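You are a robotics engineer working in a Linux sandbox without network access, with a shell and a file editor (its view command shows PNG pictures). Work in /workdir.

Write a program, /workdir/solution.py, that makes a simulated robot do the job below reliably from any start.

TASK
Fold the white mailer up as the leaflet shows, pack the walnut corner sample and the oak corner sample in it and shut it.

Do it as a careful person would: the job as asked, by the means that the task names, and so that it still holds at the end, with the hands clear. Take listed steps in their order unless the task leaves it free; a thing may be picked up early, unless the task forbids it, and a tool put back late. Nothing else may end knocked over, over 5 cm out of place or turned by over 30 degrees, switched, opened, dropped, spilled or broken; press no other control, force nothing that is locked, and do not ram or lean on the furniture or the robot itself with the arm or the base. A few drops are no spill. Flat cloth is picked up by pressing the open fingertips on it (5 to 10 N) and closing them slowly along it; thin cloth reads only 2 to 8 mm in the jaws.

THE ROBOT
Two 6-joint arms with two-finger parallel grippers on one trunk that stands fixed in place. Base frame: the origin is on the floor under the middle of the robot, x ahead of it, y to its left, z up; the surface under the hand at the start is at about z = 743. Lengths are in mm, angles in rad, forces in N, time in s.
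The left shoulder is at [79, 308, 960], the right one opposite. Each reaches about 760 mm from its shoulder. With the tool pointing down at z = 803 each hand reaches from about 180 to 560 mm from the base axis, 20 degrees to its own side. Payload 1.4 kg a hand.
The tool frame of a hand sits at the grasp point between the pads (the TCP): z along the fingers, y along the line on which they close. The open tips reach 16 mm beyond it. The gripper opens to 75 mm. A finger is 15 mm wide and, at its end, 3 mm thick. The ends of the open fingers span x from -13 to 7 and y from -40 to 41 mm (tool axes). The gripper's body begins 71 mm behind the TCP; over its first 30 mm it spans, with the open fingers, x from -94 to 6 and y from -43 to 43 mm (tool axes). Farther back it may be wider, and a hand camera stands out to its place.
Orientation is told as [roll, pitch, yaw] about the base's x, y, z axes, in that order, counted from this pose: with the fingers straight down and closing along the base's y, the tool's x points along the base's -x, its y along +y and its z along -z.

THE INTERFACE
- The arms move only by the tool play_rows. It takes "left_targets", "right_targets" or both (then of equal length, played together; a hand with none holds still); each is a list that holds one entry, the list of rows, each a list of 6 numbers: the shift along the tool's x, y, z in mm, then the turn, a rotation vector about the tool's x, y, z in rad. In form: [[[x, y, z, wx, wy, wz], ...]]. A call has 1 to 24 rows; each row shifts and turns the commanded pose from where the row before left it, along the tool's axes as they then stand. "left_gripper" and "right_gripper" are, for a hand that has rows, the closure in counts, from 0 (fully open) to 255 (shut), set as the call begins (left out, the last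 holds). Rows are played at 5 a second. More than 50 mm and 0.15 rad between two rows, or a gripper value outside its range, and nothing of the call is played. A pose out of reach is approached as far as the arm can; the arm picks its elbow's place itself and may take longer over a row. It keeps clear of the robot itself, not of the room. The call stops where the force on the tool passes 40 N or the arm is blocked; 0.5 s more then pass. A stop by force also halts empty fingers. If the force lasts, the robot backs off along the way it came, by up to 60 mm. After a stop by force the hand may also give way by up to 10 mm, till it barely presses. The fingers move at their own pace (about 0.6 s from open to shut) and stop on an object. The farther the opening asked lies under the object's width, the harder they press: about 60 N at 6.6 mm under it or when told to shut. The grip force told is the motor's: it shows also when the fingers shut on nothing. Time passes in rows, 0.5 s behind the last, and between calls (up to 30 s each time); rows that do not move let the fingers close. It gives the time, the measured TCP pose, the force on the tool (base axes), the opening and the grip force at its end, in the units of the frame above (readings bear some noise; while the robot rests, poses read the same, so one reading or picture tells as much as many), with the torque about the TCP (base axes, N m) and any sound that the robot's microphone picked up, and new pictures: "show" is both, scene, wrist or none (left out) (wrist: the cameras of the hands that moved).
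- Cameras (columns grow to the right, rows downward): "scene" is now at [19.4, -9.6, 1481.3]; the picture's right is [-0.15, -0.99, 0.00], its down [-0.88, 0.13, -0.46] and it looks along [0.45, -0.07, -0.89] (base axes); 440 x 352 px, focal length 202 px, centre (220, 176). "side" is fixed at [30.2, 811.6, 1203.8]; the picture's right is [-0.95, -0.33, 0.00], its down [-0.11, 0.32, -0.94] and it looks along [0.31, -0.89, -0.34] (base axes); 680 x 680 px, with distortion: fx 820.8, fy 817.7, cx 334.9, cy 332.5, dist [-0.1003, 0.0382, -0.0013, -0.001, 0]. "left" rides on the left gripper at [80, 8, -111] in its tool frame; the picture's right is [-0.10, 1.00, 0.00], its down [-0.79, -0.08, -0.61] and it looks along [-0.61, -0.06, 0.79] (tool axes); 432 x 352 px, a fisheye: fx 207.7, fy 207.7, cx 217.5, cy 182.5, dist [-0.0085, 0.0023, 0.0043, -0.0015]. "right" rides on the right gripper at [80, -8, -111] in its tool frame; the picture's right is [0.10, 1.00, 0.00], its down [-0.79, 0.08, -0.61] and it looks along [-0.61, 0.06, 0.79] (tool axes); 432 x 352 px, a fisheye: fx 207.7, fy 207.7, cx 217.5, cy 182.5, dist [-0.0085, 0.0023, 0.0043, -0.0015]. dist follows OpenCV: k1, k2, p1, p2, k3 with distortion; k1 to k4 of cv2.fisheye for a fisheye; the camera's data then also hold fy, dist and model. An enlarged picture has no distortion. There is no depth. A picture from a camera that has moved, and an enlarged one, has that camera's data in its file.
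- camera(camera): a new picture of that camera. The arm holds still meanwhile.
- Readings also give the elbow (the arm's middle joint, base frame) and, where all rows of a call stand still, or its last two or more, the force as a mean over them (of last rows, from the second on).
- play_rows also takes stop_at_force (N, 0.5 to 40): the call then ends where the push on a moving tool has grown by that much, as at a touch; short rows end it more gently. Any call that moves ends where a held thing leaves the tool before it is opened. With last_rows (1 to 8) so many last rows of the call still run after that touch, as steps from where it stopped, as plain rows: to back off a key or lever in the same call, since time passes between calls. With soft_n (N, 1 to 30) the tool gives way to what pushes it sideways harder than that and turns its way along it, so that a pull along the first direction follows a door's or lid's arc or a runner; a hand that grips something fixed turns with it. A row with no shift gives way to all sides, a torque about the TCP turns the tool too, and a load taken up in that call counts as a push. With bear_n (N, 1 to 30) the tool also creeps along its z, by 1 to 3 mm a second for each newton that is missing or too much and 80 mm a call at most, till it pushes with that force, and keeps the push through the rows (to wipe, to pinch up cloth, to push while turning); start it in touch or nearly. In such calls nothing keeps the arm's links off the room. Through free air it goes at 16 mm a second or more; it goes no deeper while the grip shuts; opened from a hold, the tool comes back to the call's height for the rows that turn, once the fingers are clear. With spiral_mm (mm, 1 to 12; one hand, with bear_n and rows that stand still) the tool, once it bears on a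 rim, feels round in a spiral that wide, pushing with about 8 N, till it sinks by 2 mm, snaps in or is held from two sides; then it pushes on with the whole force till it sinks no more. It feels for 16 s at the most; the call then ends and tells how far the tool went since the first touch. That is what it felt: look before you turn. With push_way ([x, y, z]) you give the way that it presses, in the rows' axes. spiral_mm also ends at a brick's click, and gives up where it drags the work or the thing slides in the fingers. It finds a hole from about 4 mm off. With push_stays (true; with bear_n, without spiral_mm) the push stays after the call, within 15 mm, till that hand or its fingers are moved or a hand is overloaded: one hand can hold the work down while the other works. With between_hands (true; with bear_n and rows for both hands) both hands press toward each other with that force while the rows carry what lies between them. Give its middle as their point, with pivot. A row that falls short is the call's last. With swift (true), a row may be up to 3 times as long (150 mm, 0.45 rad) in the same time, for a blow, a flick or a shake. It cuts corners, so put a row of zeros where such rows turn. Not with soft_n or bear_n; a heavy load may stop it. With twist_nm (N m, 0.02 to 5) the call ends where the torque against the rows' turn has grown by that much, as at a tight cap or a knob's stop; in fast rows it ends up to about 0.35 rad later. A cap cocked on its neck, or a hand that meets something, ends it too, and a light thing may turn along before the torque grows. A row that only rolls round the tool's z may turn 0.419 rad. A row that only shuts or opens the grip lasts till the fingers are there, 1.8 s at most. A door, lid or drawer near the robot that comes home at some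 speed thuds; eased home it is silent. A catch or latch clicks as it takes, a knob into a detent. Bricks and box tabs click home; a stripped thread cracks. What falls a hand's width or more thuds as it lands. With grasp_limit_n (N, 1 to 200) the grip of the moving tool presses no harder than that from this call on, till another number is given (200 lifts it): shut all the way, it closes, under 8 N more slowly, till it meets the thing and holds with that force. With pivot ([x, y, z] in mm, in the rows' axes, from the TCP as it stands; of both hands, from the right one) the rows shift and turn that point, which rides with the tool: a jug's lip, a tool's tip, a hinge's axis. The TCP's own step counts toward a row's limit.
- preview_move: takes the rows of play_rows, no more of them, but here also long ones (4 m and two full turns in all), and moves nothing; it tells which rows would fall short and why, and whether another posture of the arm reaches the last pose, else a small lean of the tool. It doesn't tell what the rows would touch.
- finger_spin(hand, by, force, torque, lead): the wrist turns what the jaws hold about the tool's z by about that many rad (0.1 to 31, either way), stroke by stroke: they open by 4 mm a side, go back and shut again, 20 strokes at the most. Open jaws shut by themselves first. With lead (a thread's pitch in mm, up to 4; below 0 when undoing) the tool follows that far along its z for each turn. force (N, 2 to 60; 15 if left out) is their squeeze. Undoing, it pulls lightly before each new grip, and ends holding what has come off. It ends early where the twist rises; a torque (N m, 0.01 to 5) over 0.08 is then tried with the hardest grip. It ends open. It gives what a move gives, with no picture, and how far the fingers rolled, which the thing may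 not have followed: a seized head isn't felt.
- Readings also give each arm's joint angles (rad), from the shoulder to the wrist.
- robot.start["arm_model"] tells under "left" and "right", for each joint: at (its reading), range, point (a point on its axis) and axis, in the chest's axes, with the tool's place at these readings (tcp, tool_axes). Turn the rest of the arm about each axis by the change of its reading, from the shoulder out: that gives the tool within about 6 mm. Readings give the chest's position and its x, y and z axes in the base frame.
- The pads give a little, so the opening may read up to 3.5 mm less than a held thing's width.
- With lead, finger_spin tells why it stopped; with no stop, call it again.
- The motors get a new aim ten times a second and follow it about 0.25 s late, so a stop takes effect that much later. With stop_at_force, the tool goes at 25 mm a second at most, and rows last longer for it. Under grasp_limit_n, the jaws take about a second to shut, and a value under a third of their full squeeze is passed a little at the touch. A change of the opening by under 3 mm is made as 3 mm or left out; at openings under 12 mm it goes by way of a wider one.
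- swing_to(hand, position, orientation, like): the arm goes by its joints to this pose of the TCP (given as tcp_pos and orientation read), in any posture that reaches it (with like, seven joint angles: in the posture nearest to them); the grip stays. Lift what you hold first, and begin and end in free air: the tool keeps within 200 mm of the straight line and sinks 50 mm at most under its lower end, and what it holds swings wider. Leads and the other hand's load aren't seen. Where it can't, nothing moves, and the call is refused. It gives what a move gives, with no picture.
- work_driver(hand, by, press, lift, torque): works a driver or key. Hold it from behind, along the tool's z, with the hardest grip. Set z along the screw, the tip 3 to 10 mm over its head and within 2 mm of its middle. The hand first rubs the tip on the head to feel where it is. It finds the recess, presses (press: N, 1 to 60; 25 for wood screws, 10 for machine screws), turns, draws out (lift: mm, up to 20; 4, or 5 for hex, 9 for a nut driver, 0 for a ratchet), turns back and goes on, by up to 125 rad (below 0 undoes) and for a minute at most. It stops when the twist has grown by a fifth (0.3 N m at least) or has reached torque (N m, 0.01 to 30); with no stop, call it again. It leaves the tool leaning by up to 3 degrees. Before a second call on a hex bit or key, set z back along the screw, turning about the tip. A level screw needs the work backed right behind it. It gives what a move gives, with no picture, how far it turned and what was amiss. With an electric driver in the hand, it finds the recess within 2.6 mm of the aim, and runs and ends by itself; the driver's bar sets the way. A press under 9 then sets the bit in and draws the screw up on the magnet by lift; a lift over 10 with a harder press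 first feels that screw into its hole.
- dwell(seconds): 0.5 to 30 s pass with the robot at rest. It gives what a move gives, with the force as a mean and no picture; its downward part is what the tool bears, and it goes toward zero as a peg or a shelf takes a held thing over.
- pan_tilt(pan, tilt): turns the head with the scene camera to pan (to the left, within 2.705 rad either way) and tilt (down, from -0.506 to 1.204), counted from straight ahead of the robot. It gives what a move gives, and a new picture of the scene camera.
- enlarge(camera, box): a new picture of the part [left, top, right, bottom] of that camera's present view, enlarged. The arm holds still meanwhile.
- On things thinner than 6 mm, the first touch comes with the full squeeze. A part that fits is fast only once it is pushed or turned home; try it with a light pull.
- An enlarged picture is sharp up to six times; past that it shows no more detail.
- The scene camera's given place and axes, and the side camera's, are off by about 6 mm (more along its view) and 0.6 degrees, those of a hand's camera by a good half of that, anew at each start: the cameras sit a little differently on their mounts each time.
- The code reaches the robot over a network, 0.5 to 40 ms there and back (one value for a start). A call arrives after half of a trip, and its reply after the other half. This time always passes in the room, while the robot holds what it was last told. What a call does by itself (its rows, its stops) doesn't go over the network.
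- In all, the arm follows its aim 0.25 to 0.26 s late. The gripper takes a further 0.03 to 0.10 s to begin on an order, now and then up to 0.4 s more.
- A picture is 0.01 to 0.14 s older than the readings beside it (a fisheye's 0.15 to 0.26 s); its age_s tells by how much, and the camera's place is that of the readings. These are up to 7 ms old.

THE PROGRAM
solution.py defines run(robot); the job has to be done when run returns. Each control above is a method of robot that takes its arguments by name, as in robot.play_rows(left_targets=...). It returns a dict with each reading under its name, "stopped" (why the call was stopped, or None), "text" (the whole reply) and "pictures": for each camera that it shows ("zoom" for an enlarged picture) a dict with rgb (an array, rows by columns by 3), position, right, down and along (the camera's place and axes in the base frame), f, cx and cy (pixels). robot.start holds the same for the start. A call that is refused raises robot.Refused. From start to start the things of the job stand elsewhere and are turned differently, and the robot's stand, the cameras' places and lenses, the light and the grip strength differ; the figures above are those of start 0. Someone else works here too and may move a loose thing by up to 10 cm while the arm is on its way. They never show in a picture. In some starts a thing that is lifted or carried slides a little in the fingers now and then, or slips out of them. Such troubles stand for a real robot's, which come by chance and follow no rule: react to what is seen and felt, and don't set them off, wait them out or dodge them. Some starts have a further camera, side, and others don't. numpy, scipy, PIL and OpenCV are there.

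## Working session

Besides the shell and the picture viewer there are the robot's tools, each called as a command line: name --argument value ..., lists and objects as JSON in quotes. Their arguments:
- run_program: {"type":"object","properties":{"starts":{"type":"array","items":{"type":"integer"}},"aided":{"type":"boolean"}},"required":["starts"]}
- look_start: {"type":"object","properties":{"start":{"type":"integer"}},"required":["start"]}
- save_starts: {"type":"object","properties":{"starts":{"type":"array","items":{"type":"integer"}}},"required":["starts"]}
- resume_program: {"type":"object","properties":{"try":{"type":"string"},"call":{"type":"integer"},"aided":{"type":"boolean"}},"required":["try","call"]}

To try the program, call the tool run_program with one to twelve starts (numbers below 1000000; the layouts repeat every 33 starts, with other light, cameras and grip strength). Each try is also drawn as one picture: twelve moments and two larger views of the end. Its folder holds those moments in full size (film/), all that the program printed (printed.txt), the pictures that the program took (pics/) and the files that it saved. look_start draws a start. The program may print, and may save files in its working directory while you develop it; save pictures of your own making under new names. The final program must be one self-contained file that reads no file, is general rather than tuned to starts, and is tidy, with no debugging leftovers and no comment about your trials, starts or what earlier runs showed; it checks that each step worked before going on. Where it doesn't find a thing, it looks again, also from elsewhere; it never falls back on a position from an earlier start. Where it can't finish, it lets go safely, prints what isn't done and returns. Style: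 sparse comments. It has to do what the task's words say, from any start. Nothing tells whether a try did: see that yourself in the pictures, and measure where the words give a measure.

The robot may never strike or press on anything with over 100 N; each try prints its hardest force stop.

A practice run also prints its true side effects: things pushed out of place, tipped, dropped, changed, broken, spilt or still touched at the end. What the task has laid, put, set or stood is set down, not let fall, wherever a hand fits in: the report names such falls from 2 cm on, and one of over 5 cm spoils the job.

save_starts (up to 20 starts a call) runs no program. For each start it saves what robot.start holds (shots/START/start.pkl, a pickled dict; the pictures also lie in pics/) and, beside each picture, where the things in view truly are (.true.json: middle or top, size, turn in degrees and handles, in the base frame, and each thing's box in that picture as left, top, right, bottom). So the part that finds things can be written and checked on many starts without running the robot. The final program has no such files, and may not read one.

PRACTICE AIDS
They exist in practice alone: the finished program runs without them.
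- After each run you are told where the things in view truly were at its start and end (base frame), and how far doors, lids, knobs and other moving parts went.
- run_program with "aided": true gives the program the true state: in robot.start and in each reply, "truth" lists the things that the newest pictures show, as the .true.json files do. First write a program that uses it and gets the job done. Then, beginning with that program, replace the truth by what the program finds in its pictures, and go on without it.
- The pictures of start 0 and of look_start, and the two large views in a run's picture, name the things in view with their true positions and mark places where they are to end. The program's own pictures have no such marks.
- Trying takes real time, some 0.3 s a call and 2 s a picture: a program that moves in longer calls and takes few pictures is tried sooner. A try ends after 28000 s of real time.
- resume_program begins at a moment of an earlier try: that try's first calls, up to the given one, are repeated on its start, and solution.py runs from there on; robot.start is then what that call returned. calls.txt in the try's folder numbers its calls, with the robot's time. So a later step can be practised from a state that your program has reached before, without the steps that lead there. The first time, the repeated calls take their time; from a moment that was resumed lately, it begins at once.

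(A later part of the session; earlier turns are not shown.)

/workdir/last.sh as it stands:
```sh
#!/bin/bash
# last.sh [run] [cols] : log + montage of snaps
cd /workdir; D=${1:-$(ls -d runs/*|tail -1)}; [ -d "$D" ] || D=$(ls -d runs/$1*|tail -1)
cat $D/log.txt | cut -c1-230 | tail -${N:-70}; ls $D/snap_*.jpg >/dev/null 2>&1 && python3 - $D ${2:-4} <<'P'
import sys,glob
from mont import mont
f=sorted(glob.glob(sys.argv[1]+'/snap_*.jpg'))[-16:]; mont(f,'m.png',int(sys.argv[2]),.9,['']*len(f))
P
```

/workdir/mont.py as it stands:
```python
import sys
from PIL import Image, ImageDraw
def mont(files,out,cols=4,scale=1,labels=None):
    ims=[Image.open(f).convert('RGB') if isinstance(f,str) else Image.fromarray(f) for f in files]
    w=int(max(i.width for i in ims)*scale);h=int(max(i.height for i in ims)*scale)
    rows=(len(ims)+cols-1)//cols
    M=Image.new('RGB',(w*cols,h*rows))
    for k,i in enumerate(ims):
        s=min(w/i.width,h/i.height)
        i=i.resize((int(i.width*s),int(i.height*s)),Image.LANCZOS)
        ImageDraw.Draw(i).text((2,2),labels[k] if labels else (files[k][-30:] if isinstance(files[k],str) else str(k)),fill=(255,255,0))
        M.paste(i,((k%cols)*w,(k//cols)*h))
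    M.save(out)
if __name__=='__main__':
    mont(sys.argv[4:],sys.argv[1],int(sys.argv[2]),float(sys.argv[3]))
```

```bash
cd /workdir && cat src/a_kin.py src/b_cam.py src/c_box.py src/d_see.py
```

```text
import itertools

import cv2
import numpy as np
from scipy.optimize import least_squares
from scipy.spatial.transform import Rotation

SIDE = {'left': 1, 'right': -1}
OTHER = {'left': 'right', 'right': 'left'}
EX, EY, EZ = np.eye(3)
DOWN = np.diag([-1., 1., -1.])
rad, deg = np.radians, np.degrees


class Trouble(Exception):
    pass


def vec(*a):
    return np.array(a, float)


def unit(v):
    return np.asarray(v, float) / np.linalg.norm(v)


def wrap(a):
    return (a + 180) % 360 - 180


def turn(v):
    return cv2.Rodrigues(np.asarray(v, float))[0]


def turn_vector(R):
    return Rotation.from_matrix(R).as_rotvec()


def frame(R=None, p=(0, 0, 0)):
    T = np.eye(4)
    if R is not None:
        T[:3, :3] = R
    T[:3, 3] = p
    return T


def inverse(T):
    return frame(T[:3, :3].T, -T[:3, :3].T @ T[:3, 3])


def apply(T, p):
    return np.asarray(p, float) @ T[:3, :3].T + T[:3, 3]


def about(point, axis, degrees):
    R = turn(np.asarray(axis, float) * rad(degrees))
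    return frame(R, point - R @ point)


def shifted(T, d):
    return frame(T[:3, :3], T[:3, 3] + d)


# Joints: azimuth, shoulder, elbow, wrist pitch, wrist yaw, roll.
LINKS = (264.0, 252.24, 74.0)
WRIST = vec(-44, 0, -166.3)
LOW = vec(-2.58, -1.535, 0.035, -1.535, -1.535, -2.059)
HIGH = vec(2.58, 2.059, 3.054, 1.535, 1.535, 2.059)


def joints_from_reading(hand, q):
    s = SIDE[hand]
    return vec(-s * q[0], q[1], q[3], q[4], s * (q[5] - np.pi / 2), -s * q[6])


def chain(hand, j):
    """Tool frame, a point on each joint's axis, and the axes."""
    out = vec(np.cos(j[0]), np.sin(j[0]), 0)
    across = vec(-out[1], out[0], 0)
    points = [vec(60, 300 * SIDE[hand], 960)]
    points.append(points[0] + 20 * out)
    pitch = j[1] + j[2] + j[3]
    for length, a in zip(LINKS, (j[1], j[1] + j[2] - 0.2401, pitch)):
        points.append(points[-1] + length * (np.sin(a) * out + np.cos(a) * EZ))
    points.append(points[-1])
    R5 = turn(j[0] * EZ) @ turn(pitch * EY)
    R = R5 @ turn(-j[4] * EX) @ turn(j[5] * EZ)
    axes = np.array([EZ, across, across, across, -R5[:, 0], R[:, 2]])
    return frame(R, points[-1] - R @ WRIST), np.array(points), axes


def forward(hand, j):
    return chain(hand, j)[0]


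def solve_joints(hand, T):
    """Joints for a tool frame and their margin (rad) to the limits; below 0 it is out of reach."""
    w = apply(T, WRIST) - vec(60, 300 * SIDE[hand], 960)
    azimuth = np.arctan2(w[1], w[0])
    R = turn(-azimuth * EZ) @ T[:3, :3]
    yaw = np.arcsin(np.clip(R[1, 2], -1, 1))
    pitch = np.arctan2(R[0, 2], R[2, 2]) % (2 * np.pi)
    roll = np.arctan2(R[1, 0], R[1, 1])
    r = np.hypot(w[0], w[1]) - 20 - LINKS[2] * np.sin(pitch)
    z = w[2] - LINKS[2] * np.cos(pitch)
    c = (r * r + z * z - LINKS[0] ** 2 - LINKS[1] ** 2) / (2 * LINKS[0] * LINKS[1])
    bend = np.arccos(np.clip(c, -1, 1))
    shoulder = np.arctan2(r, z) - np.arctan2(LINKS[1] * np.sin(bend), LINKS[0] + LINKS[1] * np.cos(bend))
    j = vec(azimuth, shoulder, bend + 0.2401, pitch - shoulder - bend - 0.2401, yaw, roll)
    return j, min((j - LOW).min(), (HIGH - j).min(), 0.97 - c)


def tool_axes(heading, lean=0., toward=0.):
    """Fingers down, body toward `heading`; then the wrist is leant by `lean` toward `toward` (degrees)."""
    axis = vec(-np.sin(rad(toward)), np.cos(rad(toward)), 0)
    return turn(axis * rad(lean)) @ turn(EZ * rad(heading)) @ DOWN


def blend(A, B, t, point):
    R = A[:3, :3] @ turn(t * turn_vector(A[:3, :3].T @ B[:3, :3]))
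    return frame(R, (1 - t) * apply(A, point) + t * apply(B, point) - R @ point)


def camera_frame(pic):
    R = np.array([pic['right'], pic['down'], pic['along']], float).T
    u, _, vt = np.linalg.svd(R)
    return frame(u @ vt, pic['position'])


def to_pixels(pic, P):
    """Points in the camera's axes to array coordinates (column, row)."""
    P = np.asarray(P, float)
    if pic.get('model') == 'fisheye':
        r = np.maximum(np.hypot(P[..., 0], P[..., 1]), 1e-9)
        t = np.minimum(np.arctan2(r, P[..., 2]), 1.6)
        k = pic['dist']
        scale = t * (1 + k[0] * t ** 2 + k[1] * t ** 4 + k[2] * t ** 6 + k[3] * t ** 8) / r
    else:
        scale = 1 / np.maximum(P[..., 2], 1.)
    f = vec(pic['f'], pic.get('fy') or pic['f'])
    return P[..., :2] * scale[..., None] * f + vec(pic['cx'], pic['cy']) - 0.5


def to_rays(pic, uv):
    f = vec(pic['f'], pic.get('fy') or pic['f'])
    xy = (np.asarray(uv, float) + 0.5 - vec(pic['cx'], pic['cy'])) / f
    r = np.maximum(np.linalg.norm(xy, axis=-1, keepdims=True), 1e-9)
    t = np.arctan(r)
    if pic.get('model') == 'fisheye':
        k, t = pic['dist'], r
        for _ in range(5):
            t = r / (1 + k[0] * t ** 2 + k[1] * t ** 4 + k[2] * t ** 6 + k[3] * t ** 8)
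    return np.concatenate([xy / r * np.sin(t), np.cos(t)], -1)


def sample(image, uv):
    uv = np.asarray(uv, np.float32)
    flat = uv.reshape(-1, 2)
    padded = np.zeros((-(-len(flat) // 1024) * 1024 or 1024, 2), np.float32)
    padded[:len(flat)] = flat
    out = cv2.remap(image, padded.reshape(-1, 1024, 2), None, cv2.INTER_LINEAR, borderMode=cv2.BORDER_REPLICATE)
    return out.reshape((-1,) + image.shape[2:])[:len(flat)].reshape(uv.shape[:-1] + image.shape[2:])


# The mailer's cutting pattern (mm): x runs from the front wall to the lid, y to the left.
HALF = 1.5
WALL_X, WALL_Y, HEIGHT = 66.5, 108.2, 63.
EAR_Y, TOP_Y, INNER_Y, END_Y = 105., 171.4, 178.1, 240.
LID_X, TUCK_X, END_X, WING_Y = 129.5, 259., 315., 97.


def both_sides(points):
    return points + [(x, -y) for x, y in points[::-1]]


def cutting_pattern():
    """name: (parent, point on the crease, axis of the fold, outline)."""
    panels = {
        'base': (None, (0, 0), EX, both_sides([(-WALL_X, WALL_Y), (WALL_X, WALL_Y)])),
        'front': ('base', (-WALL_X, 0), EY,
                  both_sides([(-119.3, 3.5), (-123, 9), (-129.7, 11), (-129.7, 105.5), (-WALL_X, 105.5)])),
        'back': ('base', (WALL_X, 0), -EY, both_sides([(WALL_X, 105.5), (LID_X, 105.5)])),
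        'lid': ('back', (LID_X, 0), -EY, both_sides([(LID_X, 97.8), (TUCK_X, 97.8)])),
        'tuck': ('lid', (TUCK_X, 0), -EY,
                 both_sides([(TUCK_X, 92.6), (293, 92.6), (304, 89.7), (312, 81.5), (END_X, 70)]))}
    for name, s in SIDE.items():
        def add(key, parent, y, outline):
            points = [(a, s * b) for a, b in outline]
            panels[f'{name} {key}'] = (parent, (0, s * y), s * EX, points[::s])
        ear = [(70, EAR_Y), (70, 164.3), (73.7, 168), (112, 168), (125, 142.7), (127.3, EAR_Y)]
        add('front ear', 'front', EAR_Y, [(-x, y) for x, y in ear[::-1]])
        add('back ear', 'back', EAR_Y, ear)
        add('outer', 'base', WALL_Y, [(-68, WALL_Y), (-68, TOP_Y), (68, TOP_Y), (68, WALL_Y)])
        add('top', f'{name} outer', TOP_Y, [(-63.6, TOP_Y), (-63.6, INNER_Y), (63.6, INNER_Y), (63.6, TOP_Y)])
        add('inner', f'{name} top', INNER_Y,
            [(-63.5, INNER_Y), (-61, END_Y), (-48, END_Y), (-46, 242.7), (-24, 242.7), (-22, END_Y),
             (22, END_Y), (24, 242.7), (46, 242.7), (48, END_Y), (61, END_Y), (63.5, INNER_Y)])
        add('wing', 'lid', WING_Y, [(132, WING_Y), (133.3, 106), (138, 115.2), (146, 124.7), (160, 136),
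                                    (186, 151.3), (233, 151.3), (252, WING_Y)])
    return {k: (parent, vec(*point, 0), axis, np.array([(x, y, 0.) for x, y in outline]))
            for k, (parent, point, axis, outline) in panels.items()}


PANELS = cutting_pattern()


def inside(outline, xy):
    hit = np.zeros(len(xy), bool)
    for a, b in zip(outline, np.roll(outline, -1, 0)):
        if a[1] != b[1]:
            crossing = a[0] + (xy[:, 1] - a[1]) * (b[0] - a[0]) / (b[1] - a[1])
            hit ^= ((a[1] > xy[:, 1]) != (b[1] > xy[:, 1])) & (xy[:, 0] < crossing)
    return hit


def edge_samples(step=6.):
    """Points along all panel edges: panel, point, outward normal, and whether the flat blank ends there."""
    names, points, normals = [], [], []
    for name, (_, _, _, outline) in PANELS.items():
        for a, b in zip(outline, np.roll(outline, -1, 0)):
            n = int(np.linalg.norm(b - a) / step) if np.linalg.norm(b - a) > 9 else 0
            for t in (np.arange(n) + 0.5) / max(n, 1):
                names.append(name)
                points.append(a + t * (b - a))
                normals.append(np.cross(EZ, unit(b - a)))
    points, normals = np.array(points), np.array(normals)
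    covered = np.any([inside(p[3], points + 6 * normals) for p in PANELS.values()], 0)
    return np.array(names), points, normals, ~covered


EDGE_PANEL, EDGE_POINT, EDGE_NORMAL, EDGE_IS_RIM = edge_samples()
RIM, RIM_NORMAL = EDGE_POINT[EDGE_IS_RIM] + HALF * EZ, EDGE_NORMAL[EDGE_IS_RIM]


def panel_frames(pose, angles):
    frames = {None: pose}
    for name, (parent, point, axis, _) in PANELS.items():
        frames[name] = frames[parent] @ about(point, axis, angles.get(name, 0.))
    return frames


def flat_pose(x, y, z, heading):
    return frame(turn(EZ * rad(heading)), (x, y, z))


def heading_of(T):
    return deg(np.arctan2(T[1, 0], T[0, 0]))


def greenness(rgb):
    rgb = rgb.astype(np.float32)
    return (rgb[..., 1] - rgb[..., 0]) / (rgb[..., 1] + rgb[..., 0] + 10)


def in_picture(pic, uv, margin=3):
    h, w = pic['rgb'].shape[:2]
    ok = (uv[..., 0] > margin) & (uv[..., 0] < w - 1 - margin) & (uv[..., 1] > margin) & (uv[..., 1] < h - 1 - margin)
    if pic.get('model') == 'fisheye':
        ok &= np.hypot(uv[..., 0] - w / 2, uv[..., 1] - h / 2) < 0.5 * w - margin
    return ok


def top_view(pic, camera, z, xs, ys):
    """The picture laid onto the level plane at z; rows follow xs and columns ys."""
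    X, Y = np.meshgrid(xs, ys, indexing='ij')
    uv = to_pixels(pic, apply(inverse(camera), np.stack([X, Y, np.full(X.shape, z)], -1)))
    return sample(pic['rgb'], uv) * in_picture(pic, uv, 0)[..., None].astype(np.uint8)


def match_blank(pic, camera, z):
    """Rough pose of the flat blank, and the share of it and of its surround that fits."""
    step, reach, middle = 5., 62, vec(70, 0, 0)
    xs, ys = np.arange(-100, 1050, step), np.arange(-800, 800, step)
    view = top_view(pic, camera, z, xs, ys)
    green = greenness(view) > 0.16
    if green.sum() < 500:
        return None, 0.
    level = np.median(view[green][:, 1])
    white = ~green & (view.min(-1) > 0.95 * level)
    signed = white.astype(np.float32) - green
    best = (-1, None)
    for heading in range(0, 360, 3):
        shape = np.zeros((2 * reach + 1,) * 2, np.uint8)
        R = turn(EZ * rad(heading))
        for panel in PANELS.values():
            cv2.fillPoly(shape, [np.round(((panel[3] - middle) @ R.T)[:, 1::-1] / step + reach).astype(np.int32)], 1)
        template = 2. * shape - cv2.dilate(shape, np.ones((9, 9), np.uint8))
        score = cv2.matchTemplate(signed, template.astype(np.float32), cv2.TM_CCORR) / np.abs(template).sum()
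        i, k = np.unravel_index(score.argmax(), score.shape)
        if score[i, k] > best[0]:
            best = (score[i, k], frame(R, vec(xs[i + reach], ys[k + reach], z) - R @ middle))
    return best[1], best[0]


def peak(scores, offsets):
    """Sub-step place and height of each row's maximum."""
    rows = np.arange(len(scores))
    k = np.clip(scores.argmax(1), 1, scores.shape[1] - 2)
    a, b, c = scores[rows, k - 1], scores[rows, k], scores[rows, k + 1]
    fine = np.clip((c - a) / np.maximum(2 * (2 * b - a - c), 1e-6), -1, 1)
    return offsets[k] + fine * (offsets[1] - offsets[0]), b


def image_normals(pic, view, points, normals, tangents):
    uv = to_pixels(pic, apply(view, points))
    along = to_pixels(pic, apply(view, points + tangents)) - uv
    n = np.c_[-along[:, 1], along[:, 0]] / (np.linalg.norm(along, axis=1, keepdims=True) + 1e-9)
    return uv, n * np.sign(np.sum(n * (to_pixels(pic, apply(view, points + normals)) - uv), 1))[:, None]


def rim_matches(pic, view, reach):
    """Where the flat blank's rim shows as a step from white to green; view takes it into the camera's axes."""
    red = cv2.GaussianBlur(pic['rgb'][..., 0].astype(np.float32), (0, 0), 0.6)
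    green = cv2.GaussianBlur(greenness(pic['rgb']), (0, 0), 0.8)
    uv, n = image_normals(pic, view, RIM, RIM_NORMAL, np.cross(EZ, RIM_NORMAL))
    offsets = np.arange(-reach, reach + 0.1, 0.5)
    n1 = n[:, None]
    q = uv[:, None] + offsets[None, :, None] * n1
    bright = sample(red, q - n1)
    step = (bright - sample(red, q + n1)) * in_picture(pic, q)
    step *= (sample(green, q + 4 * n1) > 0.13) & (np.abs(sample(green, q - 4 * n1)) < 0.1)
    at, height = peak(step, offsets)
    ok = (height > max(12, 0.4 * np.percentile(height, 85))) & (apply(view, RIM)[:, 2] > 20)
    return RIM[ok], (uv + at[:, None] * n)[ok], n[ok]


def nudge(T, x):
    return T @ frame(turn(x[3:] / 1000), x[:3])


def fit_rim(pics, view, reaches):
    """Refines the blank's pose in the axes of one camera; also gives the number of rim points that fit."""
    good = 0
    for reach in reaches:
        found = [(pic, *rim_matches(pic, view, reach)) for pic in pics]

        def misses(x):
            V = inverse(nudge(inverse(view), x))
            return np.concatenate([np.sum((to_pixels(pic, apply(V, P)) - uv) * n, 1) for pic, P, uv, n in found])
        if sum(len(f[1]) for f in found) < 30:
            return view, 0
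        x = least_squares(lambda x: np.r_[misses(x), x[:3] / 40, x[3:] / 200], np.zeros(6),
                          loss='cauchy', f_scale=reach / 5, max_nfev=20).x
        good = int((np.abs(misses(x)) < 0.8).sum())
        view = inverse(nudge(inverse(view), x))
    return view, good
```

```bash
cd /workdir && cat src/e_arm.py src/f_cell.py
```

```text
STICTION = vec(5.5, 24, 15, 12, 14, 12) / 1000
BACKLASH = vec(2.9, 1.5, 0.7, 1.6, 2.1, 1.5) / 1000
SAG = vec(0, 0, 0, 3.5, 2, 0) / 1000
STIFFNESS = vec(80, 80, 80, 10, 10, 10) * 1000
# Spread of the base's shift and turn, the joints' zeros, and the camera's shift and turn (mm, mrad).
SPREAD = vec(15, 15, 15, 12, 12, 12, 10, 15, 15, 60, 60, 60, 3, 3, 3, 5, 5, 5)
TIP = vec(0, 0, 16)
NO_PUSH = np.zeros(3)


class Arm:
    """One arm: its readings, its calibration and the aim that it was last given."""

    def __init__(self, hand, reading):
        self.hand = hand
        self.errors = np.zeros(18)
        self.command = self.pose_in(reading)
        self.mount = None
        self.read(reading)
        self.aim, self.lead, self.push = self.joints.copy(), np.zeros(6), NO_PUSH
        self.point, self.way, self.friction = TIP, np.zeros(6), np.array([STICTION, STICTION])

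    def pose_in(self, reading):
        R = Rotation.from_euler('xyz', reading[self.hand + '_orientation']).as_matrix() @ DOWN
        return frame(R, reading[self.hand + '_tcp_pos'])

    def read(self, reading):
        self.raw = self.pose_in(reading)
        self.joints = solve_joints(self.hand, self.raw)[0]
        self.opening = reading[self.hand + '_opening']
        self.force = vec(*reading[self.hand + '_force'])
        self.lag = solve_joints(self.hand, self.command)[0] - self.joints
        self.links = self.joints - BACKLASH * np.clip(1.5 * self.lag / STICTION, -1, 1)

    def base(self, errors):
        shoulder = vec(60, 300 * SIDE[self.hand], 960)
        return nudge(frame(None, shoulder), errors[:6]) @ frame(None, -shoulder)

    def sag(self, j):
        T, points, axes = chain(self.hand, j)
        lever = np.sum(np.cross(apply(T, (-44, 0, -110)) - points, -EZ) * axes, 1)
        return SAG * np.tanh(lever / 15)

    def pose_at(self, j, errors=None):
        errors = self.errors if errors is None else errors
        return self.base(errors) @ forward(self.hand, j + errors[6:12] / 1000 + self.sag(j))

    def joints_for(self, T):
        j, margin = solve_joints(self.hand, inverse(self.base(self.errors)) @ T)
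        j = j - self.errors[6:12] / 1000
        j = j - self.sag(j)
        stretch = 0.97 - np.cos(j[2] - 0.2401) if margin > -0.03 or j[2] > 0.3 else margin
        return j, min((j - LOW).min(), (HIGH - j).min(), stretch)

    @property
    def pose(self):
        return self.pose_at(self.links)

    @property
    def goal(self):
        return self.pose_at(self.aim)

    @property
    def camera(self):
        return nudge(self.pose @ self.mount, self.errors[12:])

    def calibrate(self, views):
        """views: link angles with the camera pose that was seen there. Returns each view's miss in mm."""
        def misses(errors):
            out = []
            for j, camera in views:
                T = self.pose_at(j, errors)
                D = inverse(T) @ camera @ inverse(nudge(self.mount, errors[12:]))
                out.append(np.r_[D[:3, 3], 200 * turn_vector(D[:3, :3])])
            return np.array(out)
        for loss in ('soft_l1', 'cauchy'):
            self.errors = least_squares(lambda e: np.r_[misses(e).ravel() / 0.7, e / SPREAD], self.errors,
                                        loss=loss, f_scale=3, x_scale=SPREAD, max_nfev=20).x
        return np.linalg.norm(misses(self.errors), axis=1)

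    def commanded(self):
        """The pose to ask for so that the soft joints reach the aim and give the push."""
        T, points, axes = chain(self.hand, self.aim)
        torque = np.cross(axes, apply(T, self.point) - points) @ self.push
        return forward(self.hand, np.clip(self.aim + self.lead + torque / STIFFNESS, LOW + 0.005, HIGH - 0.005))

    def sliding_lag(self, way):
        return np.where(way > 0, self.friction[0], -self.friction[1])

    def step_to(self, T, push):
        j = self.joints_for(T)[0]
        d = j - self.aim
        full = self.sliding_lag(d) + np.sign(d) * BACKLASH
        self.lead += (full - self.lead) * np.minimum(np.abs(d) / 0.003, 1)
        self.aim, self.push = j, push
        self.way = np.where(np.abs(d) > 0.003, np.sign(d), 0)
        return self.commanded()

    def learn_friction(self):
        for row, way in enumerate((1, -1)):
            seen = np.clip(way * self.lag, 0.2 * STICTION, 1.7 * STICTION)
            self.friction[row] += 0.4 * (seen - self.friction[row]) * (self.way == way)

    def trim(self):
        """Moves the few joints that bring the fingertip home best, and lets the others stick."""
        T, points, axes = chain(self.hand, self.joints)
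        J = np.cross(axes, apply(T, TIP) - points).T
        miss = apply(self.goal, TIP) - apply(self.pose, TIP)
        options = []
        for n in (1, 2, 3):
            for used in map(list, itertools.combinations(range(5), n)):
                d = np.zeros(6)
                d[used] = np.linalg.solve(J[:, used].T @ J[:, used] + 900 * np.eye(n), J[:, used].T @ miss)
                doubt = np.where(d * self.way > 0, 0.002, 0.003)[used] * np.linalg.norm(J[:, used], axis=0)
                skew = 60 * axes.T @ (self.links + d - self.aim)
                options.append((np.sum((J @ d - miss) ** 2) + np.sum(doubt ** 2) + np.sum(skew ** 2), d))
        d = min(options, key=lambda o: o[0])[1]
        lag = np.sign(d) * np.maximum(np.abs(self.sliding_lag(d)), np.minimum(np.sign(d) * self.lag, 2 * STICTION))
        self.lead, self.way = self.joints + d + lag - self.aim, np.sign(d)
        return self.commanded()


class Hands:
    """Moves both arms along paths of true tool poses."""

    def __init__(self, robot):
        self.robot = robot
        self.arms = {hand: Arm(hand, robot.start) for hand in SIDE}
        self.heard = ''

    def take(self, reply):
        if 'left_tcp_pos' in reply:
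            for arm in self.arms.values():
                arm.read(reply)
        self.heard += ' '.join(line for line in reply['text'].split('\n') if 'click' in line or 'thud' in line)
        return reply

    def send(self, poses, openings=None, **options):
        rows = {hand: [] for hand in poses}
        ends = {hand: [self.arms[hand].command] for hand in poses}
        for group in zip(*poses.values()):
            starts = [ends[hand][-1] for hand in poses]
            steps = [inverse(A) @ B for A, B in zip(starts, group)]
            n = 1 + int(max(max(np.linalg.norm(D[:3, 3]) / 48, np.linalg.norm(turn_vector(D[:3, :3])) / 0.145)
                            for D in steps))
            for hand, A, B in zip(poses, starts, group):
                for i in range(1, n + 1):
                    T = blend(A, B, i / n, np.zeros(3))
                    D = inverse(ends[hand][-1]) @ T
                    rows[hand].append([*map(float, D[:3, 3]), *map(float, turn_vector(D[:3, :3]))])
                    ends[hand].append(T)
        for hand, mm in (openings or {}).items():
            options[hand + '_gripper'] = int(np.clip(round(255 * (1 - mm / 75)), 0, 255))
        count = len(next(iter(rows.values())))
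        for k in range(0, count, 24):
            reply = self.robot.play_rows(**{hand + '_targets': [r[k:k + 24]] for hand, r in rows.items()}, **options)
            for hand in poses:
                arm = self.arms[hand]
                arm.command = arm.pose_in(reply) if reply['stopped'] else ends[hand][min(k + 24, count)]
            self.take(reply)
            if reply['stopped']:
                for hand in poses:
                    arm = self.arms[hand]
                    arm.aim, arm.lead, arm.push = arm.joints.copy(), np.zeros(6), NO_PUSH
                break
        return reply

    def move(self, paths, speed=60., pushes=None, openings=None, **options):
        """paths: for each hand a pose or equally many poses. pushes: the force to build up on the way."""
        paths = {h: [self.arms[h].goal] + (list(p) if np.ndim(p) == 3 else [p]) for h, p in paths.items()}
        for hand in {**(openings or {}), **(pushes or {})}:
            paths.setdefault(hand, [self.arms[hand].goal] * max([2] + [len(p) for p in paths.values()]))
        fine = {hand: [] for hand in paths}
        for k in range(1, len(next(iter(paths.values())))):
            steps = [inverse(p[k - 1]) @ p[k] for p in paths.values()]
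            span = max(max(np.linalg.norm(apply(D, TIP) - TIP), 130 * np.linalg.norm(turn_vector(D[:3, :3])))
                       for D in steps)
            n = max(int(np.ceil(span / (speed / 5) - 0.01)), 3 if pushes and len(paths[next(iter(paths))]) == 2 else 1)
            for hand, p in paths.items():
                fine[hand] += [blend(p[k - 1], p[k], (i + 1) / n, TIP) for i in range(n)]
        poses = {}
        for hand, path in fine.items():
            arm = self.arms[hand]
            if min(arm.joints_for(T)[1] for T in path) < -0.03:
                raise Trouble(f'a pose is out of the {hand} hand\'s reach')
        for hand, path in fine.items():
            arm = self.arms[hand]
            before, after = arm.push, np.asarray((pushes or {}).get(hand, arm.push), float)
            poses[hand] = [arm.step_to(T, before + (after - before) * (i + 1) / len(path)) for i, T in enumerate(path)]
        return self.send(poses, openings, **options)

    def settle(self, *hands, within=1.5, tries=4):
        """In free air: brings the fingertips to their aim."""
        self.send({h: [self.arms[h].command] for h in hands})
        for _ in range(tries):
            for h in hands:
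                self.arms[h].learn_friction()
            hands = [h for h in hands if self.miss(h) > within]
            if not hands:
                break
            self.send({h: [self.arms[h].trim()] * 2 for h in hands})

    def miss(self, hand):
        arm = self.arms[hand]
        return np.linalg.norm(apply(arm.pose, TIP) - apply(arm.goal, TIP))

    def grip(self, openings, **options):
        return self.send({h: [self.arms[h].command] * 2 for h in openings}, openings, **options)

    def travel(self, goals, over=0., speed=200., **options):
        """Through free air: up to the height `over`, across with the joints turning evenly, and down."""
        paths = {}
        for hand, B in goals.items():
            arm = self.arms[hand]
            A = arm.goal
            A1, B1 = (shifted(T, EZ * max(0., over - T[2, 3])) for T in (A, B))
            ja, jb = arm.joints_for(A1)[0], arm.joints_for(B1)[0]
            across = []
            for t in np.linspace(0, 1, 7):
                T = arm.pose_at(ja + t * (jb - ja))
                straight = frame(T[:3, :3], (1 - t) * A1[:3, 3] + t * B1[:3, 3])
                across.append(straight if arm.joints_for(straight)[1] > 0 else T)
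            paths[hand] = across + [B]
        return self.move(paths, speed, **options)


def rest_pose(hand):
    return frame(tool_axes(20 * SIDE[hand], 12, 180 + 20 * SIDE[hand]), (260, 385 * SIDE[hand], 985))


class Bench(Hands):
    """The arms together with what the cameras have found."""

    def __init__(self, robot):
        super().__init__(robot)
        self.scene = robot.start['pictures']['scene']
        self.head_error = np.eye(4)
        self.table = 750.
        self.box = None
        self.angles = {}

    @property
    def head(self):
        return camera_frame(self.scene) @ self.head_error

    def overview(self):
        self.scene = self.robot.camera(camera='scene')['pictures']['scene']
        return self.scene

    def close_up(self, points, margin=8):
        uv = to_pixels(self.scene, apply(inverse(self.head), points))
        h, w = self.scene['rgb'].shape[:2]
        middle = (uv.min(0) + uv.max(0)) / 2
        size = vec(w, h) * np.clip(((np.ptp(uv, axis=0) + 2 * margin) / (w, h)).max(), 1 / 6, 1)
        corner = np.clip(middle - size / 2, 0, vec(w, h) - size)
        return self.robot.enlarge(camera='scene', box=[int(round(v)) for v in (*corner, *(corner + size))])['pictures']['zoom']

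    def hand_view(self, hand):
        arm = self.arms[hand]
        pic = self.send({hand: [arm.command] * 3}, show='wrist')['pictures'][hand]
        if arm.mount is None:
            arm.mount = inverse(arm.raw) @ camera_frame(pic)
        return pic

    def rest(self, *hands):
        self.travel({hand: rest_pose(hand) for hand in hands or SIDE})

    def find_blank(self):
        """Finds the flat blank with the head camera; this also levels that camera and gives the board's height."""
        for look in ((0., 1.07), (0.3, 1.0), (-0.3, 1.0)):
            self.scene = self.take(self.robot.pan_tilt(pan=look[0], tilt=look[1]))['pictures']['scene']
            self.robot.dwell(seconds=0.5)
            pose, share = match_blank(self.overview(), self.head, self.table)
            if share < 0.5:
                continue
            view, good = fit_rim([self.close_up(apply(pose, RIM))], inverse(self.head) @ pose, (16, 10, 5, 3))
            if good < 120:
                continue
            pose = self.head @ view
            parts = (RIM[:, 0] > 125, (RIM[:, 0] < 125) & (RIM[:, 1] > 0), (RIM[:, 0] < 125) & (RIM[:, 1] < 0))
            view, good = fit_rim([self.close_up(apply(pose, RIM[part]), 4) for part in parts], view, (5, 3, 3))
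            pose = self.head @ view
            self.box = flat_pose(*pose[:3, 3], heading_of(pose))
            self.head_error = inverse(camera_frame(self.scene)) @ self.box @ inverse(view)
            self.table = self.box[2, 3] - HALF
            return
        raise Trouble('the flat mailer was not found')

    def calibration_poses(self, hand):
        s = SIDE[hand]
        middle = apply(self.box, (40, 0, 0))
        middle[0] = np.clip(middle[0], 350, 430)
        way = deg(np.arctan2(middle[1] - 300 * s, middle[0] - 60))
        for dx, dy, z, roll, lean, toward in (
                (0, 120, 130, 0, 0, 0), (20, 140, 70, 85, 25, 90), (40, 40, 90, 70, 30, -90),
                (0, -60, 70, 60, 35, 180), (60, -20, 130, 0, 25, 180), (-40, -40, 70, 0, 0, 0),
                (-50, 20, 80, -60, 30, -90), (20, 0, 110, -85, 35, 150), (-20, 110, 70, -70, 10, 0),
                (50, 90, 80, -10, 30, 110)):
            T = frame(tool_axes(way + s * roll, lean, way + s * toward), middle + vec(dx, s * dy, z))
            if self.arms[hand].joints_for(T)[1] > 0.05:
                yield T

    def calibrate(self, hand):
        arm, views = self.arms[hand], []
        for T in list(self.calibration_poses(hand)):
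            self.travel({hand: T}, openings={hand: 0})
            pic = self.hand_view(hand)
            view, good = fit_rim([pic], inverse(arm.camera) @ self.box, (30, 25, 15, 8, 4, 3)[2 * bool(views):])
            if good > 60:
                views.append((arm.links, self.box @ inverse(view)))
                if len(views) in (1, 3):
                    arm.calibrate(views)
        misses = arm.calibrate(views) if views else np.zeros(0)
        LOG('cal', hand, misses, arm.errors)
        self.rest(hand)
        return (misses < 3).sum() >= 6
```

```bash
cd /workdir && cat exp1.py; ls runs runs/011_start22 pics | head -60; cat shots/22/pics/*scene*.true.json | head -c 5000
```

```text
import pickle
def run(robot):
    s=robot.start
    rd=lambda r,h: frame(Rotation.from_euler('xyz',r[h+'_orientation']).as_matrix()@DOWN,r[h+'_tcp_pos'])
    cmd={h:rd(s,h) for h in SIDE}
    log=[]
    def go(h,T,step=30,g=None,**kw):
        A=cmd[h]
        n=int(max(1,np.ceil(np.linalg.norm(T[:3,3]-A[:3,3])/step),np.ceil(np.linalg.norm(turn_vector(A[:3,:3].T@T[:3,:3]))/.13)))
        P=[blend(A,T,i/n,vec(0,0,0)) for i in range(n+1)]
        rows=[list((inverse(a)@b)[:3,3])+list(turn_vector((inverse(a)@b)[:3,:3])) for a,b in zip(P,P[1:])]
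        for k in range(0,n,24):
            a={h+'_targets':[rows[k:k+24]]}
            if g is not None: a[h+'_gripper']=g
            r=robot.play_rows(**a,**kw)
        cmd[h]=T
        log.append((h,P,r)); return r
    m=[t for t in s['truth'] if t['name']=='white mailer'][0]
    c=np.array(m['centre'])
    rng=np.random.default_rng(1)
    for h in SIDE: go(h,frame(tool_axes(0),(300,450*SIDE[h],980)))
    for h in SIDE:
        for i in range(26):
            while True:
                T=frame(tool_axes(-40*SIDE[h]+rng.uniform(-110,110),rng.uniform(0,45),rng.uniform(0,360)),c+rng.uniform([-90,-150,70],[150,150,140]))
                if solve_joints(h,T)[1]>.08 and all(solve_joints(h,blend(cmd[h],T,t,vec(0,0,0)))[1]>.03 for t in np.linspace(0,1,12)) and min(apply(T,vec(90,0,-115))[0],apply(T,WRIST)[0]-30)>215: break
            go(h,T,g=255 if i%2 else 0)
            r=go(h,T,show='wrist')
            cam=s['pictures']['scene']; d=T[:3,3]-cam['position']; z=d@cam['along']
            u=cam['cx']+cam['f']*(d@cam['right'])/z; v=cam['cy']+cam['f']*(d@cam['down'])/z
            if i<4: log.append((h,None,robot.enlarge(camera='scene',box=[int(u)-50,int(v)-40,int(u)+50,int(v)+40])))
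        go(h,frame(tool_axes(-40*SIDE[h]),(350,200*SIDE[h],940)))
        go(h,frame(tool_axes(0),(300,450*SIDE[h],980)))
    log.append((h,None,robot.camera(camera='scene')))
    pickle.dump((s,log),open('log.pkl','wb'))
pics:

runs:
003_start1
004_start1
005_start22
005_start24
006_start22
007_start22
008_start22
009_start22
010_start22
011_start22

runs/011_start22:
calls.txt
film
film.png
log.txt
pics
printed.txt
snap_0161.jpg
snap_0163.jpg
snap_0165.jpg
snap_0167.jpg
snap_0169.jpg
snap_0171.jpg
snap_0173.jpg
snap_0175.jpg
snap_0177.jpg
snap_0179.jpg
snap_0181.jpg
snap_0183.jpg
solution.py
{"time_s": 0.0, "things": [{"name": "white mailer", "centre": [394.0, 32.0, 758.0], "size": [216.0, 133.0, 3.0], "yaw": -81.0, "tilt": 0, "foot_top_z": [756.0, 759.0], "box": [205, 192, 254, 219]}, {"name": "walnut corner sample", "centre": [514.0, 326.0, 766.0], "size": [80.0, 80.0, 20.0], "yaw": -88.0, "tilt": 0, "foot_top_z": [756.0, 776.0], "box": [165, 167, 175, 183]}, {"name": "white mailer inside", "top": [398.0, 32.0, 759.0], "size": [172.0, 106.0], "yaw": -81.0}, {"name": "oak corner sample", "centre": [520.0, -260.0, 766.0], "size": [80.0, 80.0, 20.0], "yaw": -50.0, "tilt": 0, "foot_top_z": [756.0, 776.0], "box": [280, 184, 305, 200]}, {"name": "white mailer left front ear", "centre": [277.0, 150.0, 758.0], "handles": [[277.0, 175.0, 758.0]], "moves": "turns", "axis": [0.99, 0.16, 0.0], "pivot": [280.0, 120.0, 758.0], "now": -0.0, "shut_open": [90.0, 0.0], "box": [191, 219, 206, 233]}, {"name": "white mailer left outer wall", "centre": [372.0, 170.0, 758.0], "moves": "turns", "axis": [0.99, 0.16, 0.0], "pivot": [377.0, 139.0, 758.0], "now": 0.0, "shut_open": [90.0, 0.0], "box": [191, 192, 206, 219]}, {"name": "white mailer left wall top", "centre": [366.0, 204.0, 758.0],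 "moves": "turns", "axis": [0.99, 0.16, 0.0], "pivot": [367.0, 201.0, 758.0], "now": -0.0, "shut_open": [90.0, 0.0], "box": [189, 193, 193, 218]}, {"name": "white mailer left inner wall", "centre": [361.0, 238.0, 758.0], "handles": [[357.0, 261.0, 758.0]], "moves": "turns", "axis": [0.99, 0.16, 0.0], "pivot": [366.0, 208.0, 758.0], "now": -0.0, "shut_open": [90.0, 0.0], "box": [176, 193, 192, 218]}, {"name": "white mailer front wall", "centre": [297.0, 16.0, 758.0], "moves": "turns", "axis": [-0.16, 0.99, 0.0], "pivot": [328.0, 21.0, 758.0], "now": 0.0, "shut_open": [90.0, 0.0], "box": [205, 218, 256, 233]}, {"name": "white mailer left back ear", "centre": [468.0, 180.0, 758.0], "handles": [[460.0, 204.0, 758.0]], "moves": "turns", "axis": [0.99, 0.16, 0.0], "pivot": [475.0, 151.0, 758.0], "now": 0.0, "shut_open": [90.0, 0.0], "box": [194, 182, 207, 192]}, {"name": "white mailer back wall", "centre": [491.0, 47.0, 758.0], "moves": "turns", "axis": [0.16, -0.99, 0.0], "pivot": [460.0, 42.0, 758.0], "now": 0.0, "shut_open": [90.0, 0.0], "box": [212, 181, 250, 192]}, {"name": "white mailer right front ear", "centre": [320.0, -117.0, 758.0], "handles": [[328.0, -140.0, 758.0]], "moves": "turns", "axis": [-0.99, -0.16, 0.0], "pivot": [313.0, -87.0, 758.0], "now": -0.0, "shut_open": [90.0, 0.0], "box": [254, 219, 270, 232]}, {"name": "white mailer left lid wing", "centre": [568.0, 182.0, 758.0], "handles": [[579.0, 206.0, 758.0]], "moves": "turns", "axis": [0.99, 0.16, 0.0], "pivot": [569.0, 158.0, 758.0], "now": 0.0, "shut_open": [90.0, 0.0]}, {"name": "white mailer right outer wall", "centre": [416.0, -106.0, 758.0], "moves": "turns", "axis": [-0.99, -0.16, 0.0], "pivot": [411.0, -75.0, 758.0], "now": 0.0, "shut_open": [90.0, 0.0], "box": [251, 192, 269, 219]}, {"name": "white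 mailer lid", "centre": [586.0, 63.0, 758.0], "moves": "turns", "axis": [0.16, -0.99, 0.0], "pivot": [522.0, 52.0, 758.0], "now": -0.0, "shut_open": [90.0, 0.0], "box": [210, 162, 248, 182]}, {"name": "packing work board", "centre": [523.0, -49.0, 752.0], "size": [1060.0, 540.0, 9.0], "yaw": -81.0, "tilt": 0, "foot_top_z": [747.0, 756.0], "box": [128, 146, 384, 240]}]}
```

View /workdir/start0/pics/000_side.png

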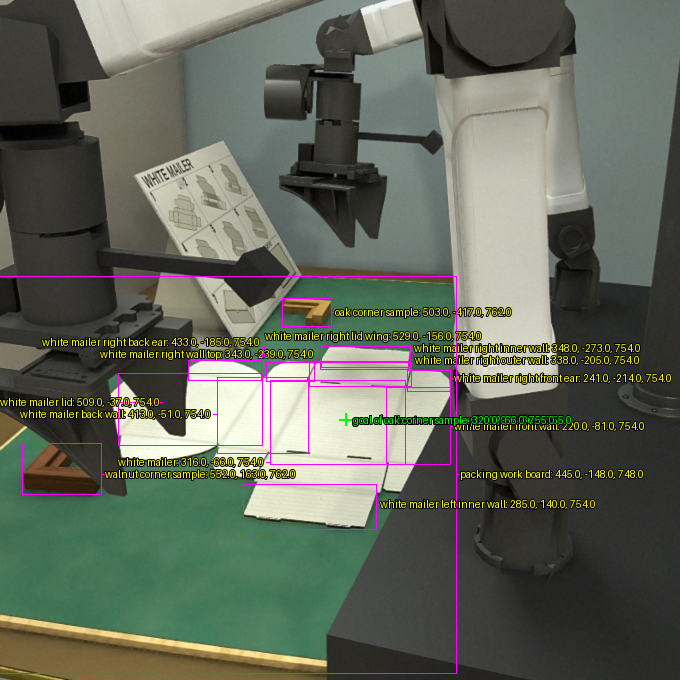

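```bash
cd /workdir && cat exp.py; cat runs/011_start22/log.txt | cut -c1-200; tail -n 60 runs/010_start22/solution.py | sed -n '/^def run/,$p'; ./last.sh 011 4 >/dev/null
```

```text
def run(robot):
    b=RESUME(Spy(robot),Bench,'006_start22/ck_cal.pkl')
    for a in b.arms.values(): a.way,a.friction=np.zeros(6),np.array([STICTION,STICTION])
    def at(p,hd,lean=0,tw=0,pt=TIP):
        R=tool_axes(hd,lean,tw); return b.box@frame(R,vec(*p)-R@pt)
    L,R='left','right'
    b.travel({R:at((0,-50,10),90,35,-90)},over=b.table+70); b.settle(R)
    b.move({R:at((0,-50,1),90,35,-90)},20,pushes={R:(0,0,-3)})
    b.move({},pushes={R:(0,0,-18)})
    Y=b.box[:3,1]; a=b.arms[L]
    for name,x,y0,yh,op,lean,F in [('ear',92,168,105,50,5,7),('ear',92,168,105,50,25,7),('ear',92,168,105,0,0,7),('ear',92,168,105,0,20,7),('inner',0,240,178,0,20,7),('inner',0,240,178,0,0,7)]:
        pt=vec(0,op/2 if op else -2.3,16); a.point=pt
        P=lambda y,z,l=None:at((x,y,z),0,lean if l is None else l,90,pt)
        tip=lambda:(apply(inverse(b.box)@a.pose,pt),b.box[:3,:3].T@a.force)
        b.travel({L:P(y0+6,8)},over=b.table+50,openings={L:op}); b.settle(L)
        b.move({L:P(y0+6,-2)},20,pushes={L:(0,0,-4)})
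        b.move({L:P(y0-1,-3)},20,pushes={L:-F*Y-4*EZ}); LOG(name,op,lean,F,*tip(),ANG(b,(x,y0,0)))
        for th in [3,10,20]:
            r=y0-yh
            b.move({L:P(yh+r*np.cos(rad(th)),-2+r*np.sin(rad(th)))},20,pushes={L:-F*Y-F*np.sin(rad(th))*EZ*.5}); LOG('   ',th,*tip(),ANG(b,(x,y0,0)))
        if name=='inner' and tip()[0][1]>230: break
        b.move({L:P(y0+10,20)},30,pushes={L:0*Y}); LOG('  rel',ANG(b,(x,y0,0)))
        if name=='ear':
            b.travel({L:at((92,155,0),0)},over=b.table+60,openings={L:0}); b.move({},pushes={L:-5*EZ}); b.move({L:at((92,155,30),0)},pushes={L:0*Y}); LOG('  flat',ANG(b,(x,y0,0)))
    b.move({L:[P(225,45,20),P(205,60,35)]},30,pushes={L:-3*Y}); SNAP(b,'up',at=(0,150,40),half=130)
    b.move({L:[P(185,45,35),P(160,25,35)]},30,pushes={L:0*Y}); SNAP(b,'under',at=(0,150,40),half=130)
    for th in (45,70,90,110,130):
        b.move({L:P(108+45*np.cos(rad(th)),45*np.sin(rad(th)),max(10,90-th))},40); LOG(*tip()); SNAP(b,f'{th}',at=(0,120,40),half=130)
        b.move({L:P(185,25,45)},60); SNAP(b,'rel',at=(0,120,40),half=130)
    b.robot.dwell(seconds=25); LOG(ANG(b,(0,120,30)))
[61] ear 50 5 7 [ 90.9 165.3  -3.2] [-7.3  8.1  7. ] [394.0, 32.0, 758.0] 9.0 t0 
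[63]     3 [ 91.1 165.6  -2.1] [ 0.5  5.6 -3.1] [394.0, 32.0, 758.0] 9.0 t0 
[65]     10 [ 91.2 165.3   1.7] [-1.2  6.2 -3.9] [394.0, 32.0, 758.0] 9.0 t0 Lbe=3
[67]     20 [ 91.2 163.4  12. ] [ 0.2  7.2 -4.3] [394.0, 32.0, 758.0] 9.0 t0 Lbe=13
[69]   rel [394.0, 32.0, 758.0] 9.0 t0 
[73]   flat [394.0, 32.0, 758.0] 9.0 t0 
[80] ear 50 25 7 [ 90.3 165.5  -1.8] [-6.4  8.8  5.9] [394.0, 32.0, 758.0] 9.0 t0 
[82]     3 [ 90.6 165.6   1.8] [-3.4  4.1 -3.9] [394.0, 32.0, 758.0] 9.0 t0 Lbe=2
[84]     10 [ 90.7 164.9   6.1] [ 1.   4.4 -4.2] [394.0, 32.0, 758.0] 9.0 t0 Lbe=6
[86]     20 [ 89.9 153.9  19.8] [ 1.   1.8 -3.3] [394.0, 32.0, 758.0] 9.0 t0 
[88]   rel [394.0, 32.0, 758.0] 9.0 t0 
[92]   flat [394.0, 32.0, 758.0] 9.0 t0 
[100] ear 0 0 7 [ 90.5 165.   -3.1] [-8.9 10.9  4.8] [394.0, 32.0, 758.0] 9.0 t0 
[102]     3 [ 90.7 165.4  -0.2] [ 1.3  4.7 -3.4] [394.0, 32.0, 758.0] 9.0 t0 Lbe=2
[104]     10 [ 91.1 164.4   6.3] [-1.1  6.4 -2.8] [394.0, 32.0, 758.0] 9.0 t0 Lbe=8
[106]     20 [ 90.8 161.7  16.7] [-1.7  7.9 -3.2] [394.0, 32.0, 758.0] 9.0 t0 Lbe=18
[108]   rel [394.0, 32.0, 758.0] 9.0 t0 Lbe=4
[112]   flat [394.0, 32.0, 758.0] 9.0 t0 Lbe=3
[119] ear 0 20 7 [ 93.1 164.1  -1.5] [-8.3 10.1  6.1] [394.0, 32.0, 758.0] 9.0 t0 Lbe=3
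[121]     3 [ 93.2 164.    4.9] [ 0.3  6.2 -2.9] [394.0, 32.0, 758.0] 9.0 t0 Lbe=8
[123]     10 [ 93.3 162.9  11.5] [-0.5  6.8 -3.6] [394.0, 32.0, 758.0] 9.0 t0 Lbe=14
[125]     20 [ 93.2 159.4  21.4] [-0.4  7.4 -2.4] [394.0, 32.0, 758.0] 9.0 t0 Lbe=24
[127]   rel [394.0, 32.0, 758.0] 9.0 t0 Lbe=6
[131]   flat [394.0, 32.0, 758.0] 9.0 t0 Lbe=5
[136] inner 0 20 7 [ -2.2 236.8  -1.6] [-1.5  8.7  6.9] [394.0, 32.0, 758.0] 9.0 t0 
[138]     3 [ -2.4 237.3   2.6] [-1.8  5.  -4.7] [394.0, 32.0, 758.0] 9.0 t0 Louter=1
[140]     10 [ -2.2 236.   11.7] [-1.2  6.2 -4.7] [394.0, 32.0, 758.0] 9.0 t0 Linner=3 Louter=3 Ltop=3
[142]     20 [  3.9 210.3  29.3] [-1.7  1.1 -4.5] [394.0, 32.0, 758.0] 9.0 t0 Lbe=5 Linner=1 Ltop=1
[144]   rel [394.0, 32.0, 758.0] 9.0 t0 Lbe=5 Linner=1 Ltop=1
[153] inner 0 0 7 [ -1.2 237.7  -3.3] [-7.1 11.2  6.5] [394.0, 32.0, 758.0] 9.0 t0 Lbe=5 Linner=1 Ltop=1
[155]     3 [ -1.2 237.9   2.3] [-1.5  6.2 -3.9] [394.0, 32.0, 758.0] 9.0 t0 Lbe=5 Linner=2 Louter=1 Ltop=2
[157]     10 [ -1.3 236.8  10.6] [-1.8  6.1 -3.8] [394.0, 32.0, 758.0] 9.0 t0 Lbe=5 Linner=4 Louter=3 Ltop=4
[159]     20 [ -1.  234.6  19.5] [-1.3  8.4 -3.1] [394.0, 32.0, 758.0] 9.0 t0 Lbe=5 Linner=6 Louter=4 Ltop=6
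[161] SNAP up [394.0, 32.0, 758.0] 9.0 tilt 0 Linner=15 Louter=10 Ltop=31
[163] SNAP under [394.0, 32.0, 758.0] 9.0 tilt 0 Lbe=5 Linner=10 Louter=14 Ltop=50
[164] [  0.9 172.8  15.9] [0.6 9.7 4.7]
[165] SNAP 45 [394.0, 32.0, 758.0] 9.0 tilt 0 Lbe=5 Linner=8 Louter=10 Ltop=54
[167] SNAP rel [394.0, 32.0, 758.0] 9.0 tilt 0 Lbe=5 Linner=6 Louter=11 Ltop=38
[168] [  5.9 155.4  45.8] [-4.4 12.7  7.6]
[169] SNAP 70 [394.0, 32.0, 758.0] 9.0 tilt 0 Lbe=5 Linner=4 Louter=40 Ltop=49
[171] SNAP rel [394.0, 32.0, 758.0] 9.0 tilt 0 Lbe=5 Linner=2 Louter=20 Ltop=27
[172] [  4.  110.3  48.6] [-5.3  5.7  0.8]
[173] SNAP 90 [394.0, 32.0, 758.0] 9.0 tilt 0 Lbe=5 Linner=1 Louter=88 Ltop=25
[175] SNAP rel [394.0, 32.0, 758.0] 9.0 tilt 0 Lbe=5 Linner=1 Louter=41 Ltop=25
[176] [  4.2 100.6  41.6] [-5.8  5.9  0.2]
[177] SNAP 110 [394.0, 32.0, 758.0] 9.0 tilt 0 Lbe=5 Linner=1 Louter=101 Ltop=24
[179] SNAP rel [394.0, 32.0, 758.0] 9.0 tilt 0 Lbe=5 Linner=1 Louter=47 Ltop=24
[180] [ 2.5 86.  35.6] [-5.9  6.9  1.1]
[181] SNAP 130 [394.0, 32.0, 758.0] 9.0 tilt 0 Lbe=5 Louter=122 Ltop=8
[183] SNAP rel [394.0, 32.0, 758.0] 9.0 tilt 0 Lbe=5 Louter=59 Ltop=12
[185] [394.0, 32.0, 758.0] 9.0 t0 Lbe=5 Louter=59 Ltop=12
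def run(robot):
    b=RESUME(Spy(robot),Bench,'006_start22/ck_cal.pkl')
    for a in b.arms.values(): a.way,a.friction=np.zeros(6),np.array([STICTION,STICTION])
    def at(p,hd,lean=0,tw=0,pt=TIP):
        R=tool_axes(hd,lean,tw); return b.box@frame(R,vec(*p)-R@pt)
    L,R='left','right'
    b.travel({R:at((25,-10,10),90,35,-90)},over=b.table+70); b.settle(R)
    b.move({R:at((25,-10,1),90,35,-90)},20,pushes={R:(0,0,-3)})
    b.move({},pushes={R:(0,0,-15)})
    Y=b.box[:3,1]
    for name,x,y0,yh,op,lean,F in [('inner',0,240,178,50,12,5),('ear',92,168,105,50,12,3)]:
        pt=vec(0,op/2,16); a=b.arms[L]; a.point=pt
        P=lambda y,z:at((x,y,z),0,lean,90,pt)
        tip=lambda:(apply(inverse(b.box)@a.pose,pt),b.box[:3,:3].T@a.force)
        b.travel({L:P(y0+10,8)},over=b.table+100,openings={L:op}); b.settle(L)
        b.move({L:P(y0+10,-1)},20,pushes={L:(0,0,-2)})
        b.move({L:P(y0,-1)},20,pushes={L:-2*Y-2*EZ})
        b.move({},pushes={L:-F*Y-1*EZ}); LOG(name,op,lean,F,*tip(),ANG(b,(x,y0,0)))
        for th in [3,6,9,12,16,20,25,30]:
            r=y0-yh
            b.move({L:P(yh+r*np.cos(rad(th)),-1+r*np.sin(rad(th)))},20); LOG('   ',th,*tip()); SNAP(b,f'{name} {th}',at=(x,y0,10),half=70)
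        b.move({L:P(y0+10,30)},30,pushes={L:0*Y}); LOG('  rel',ANG(b,(x,y0,0)))
```

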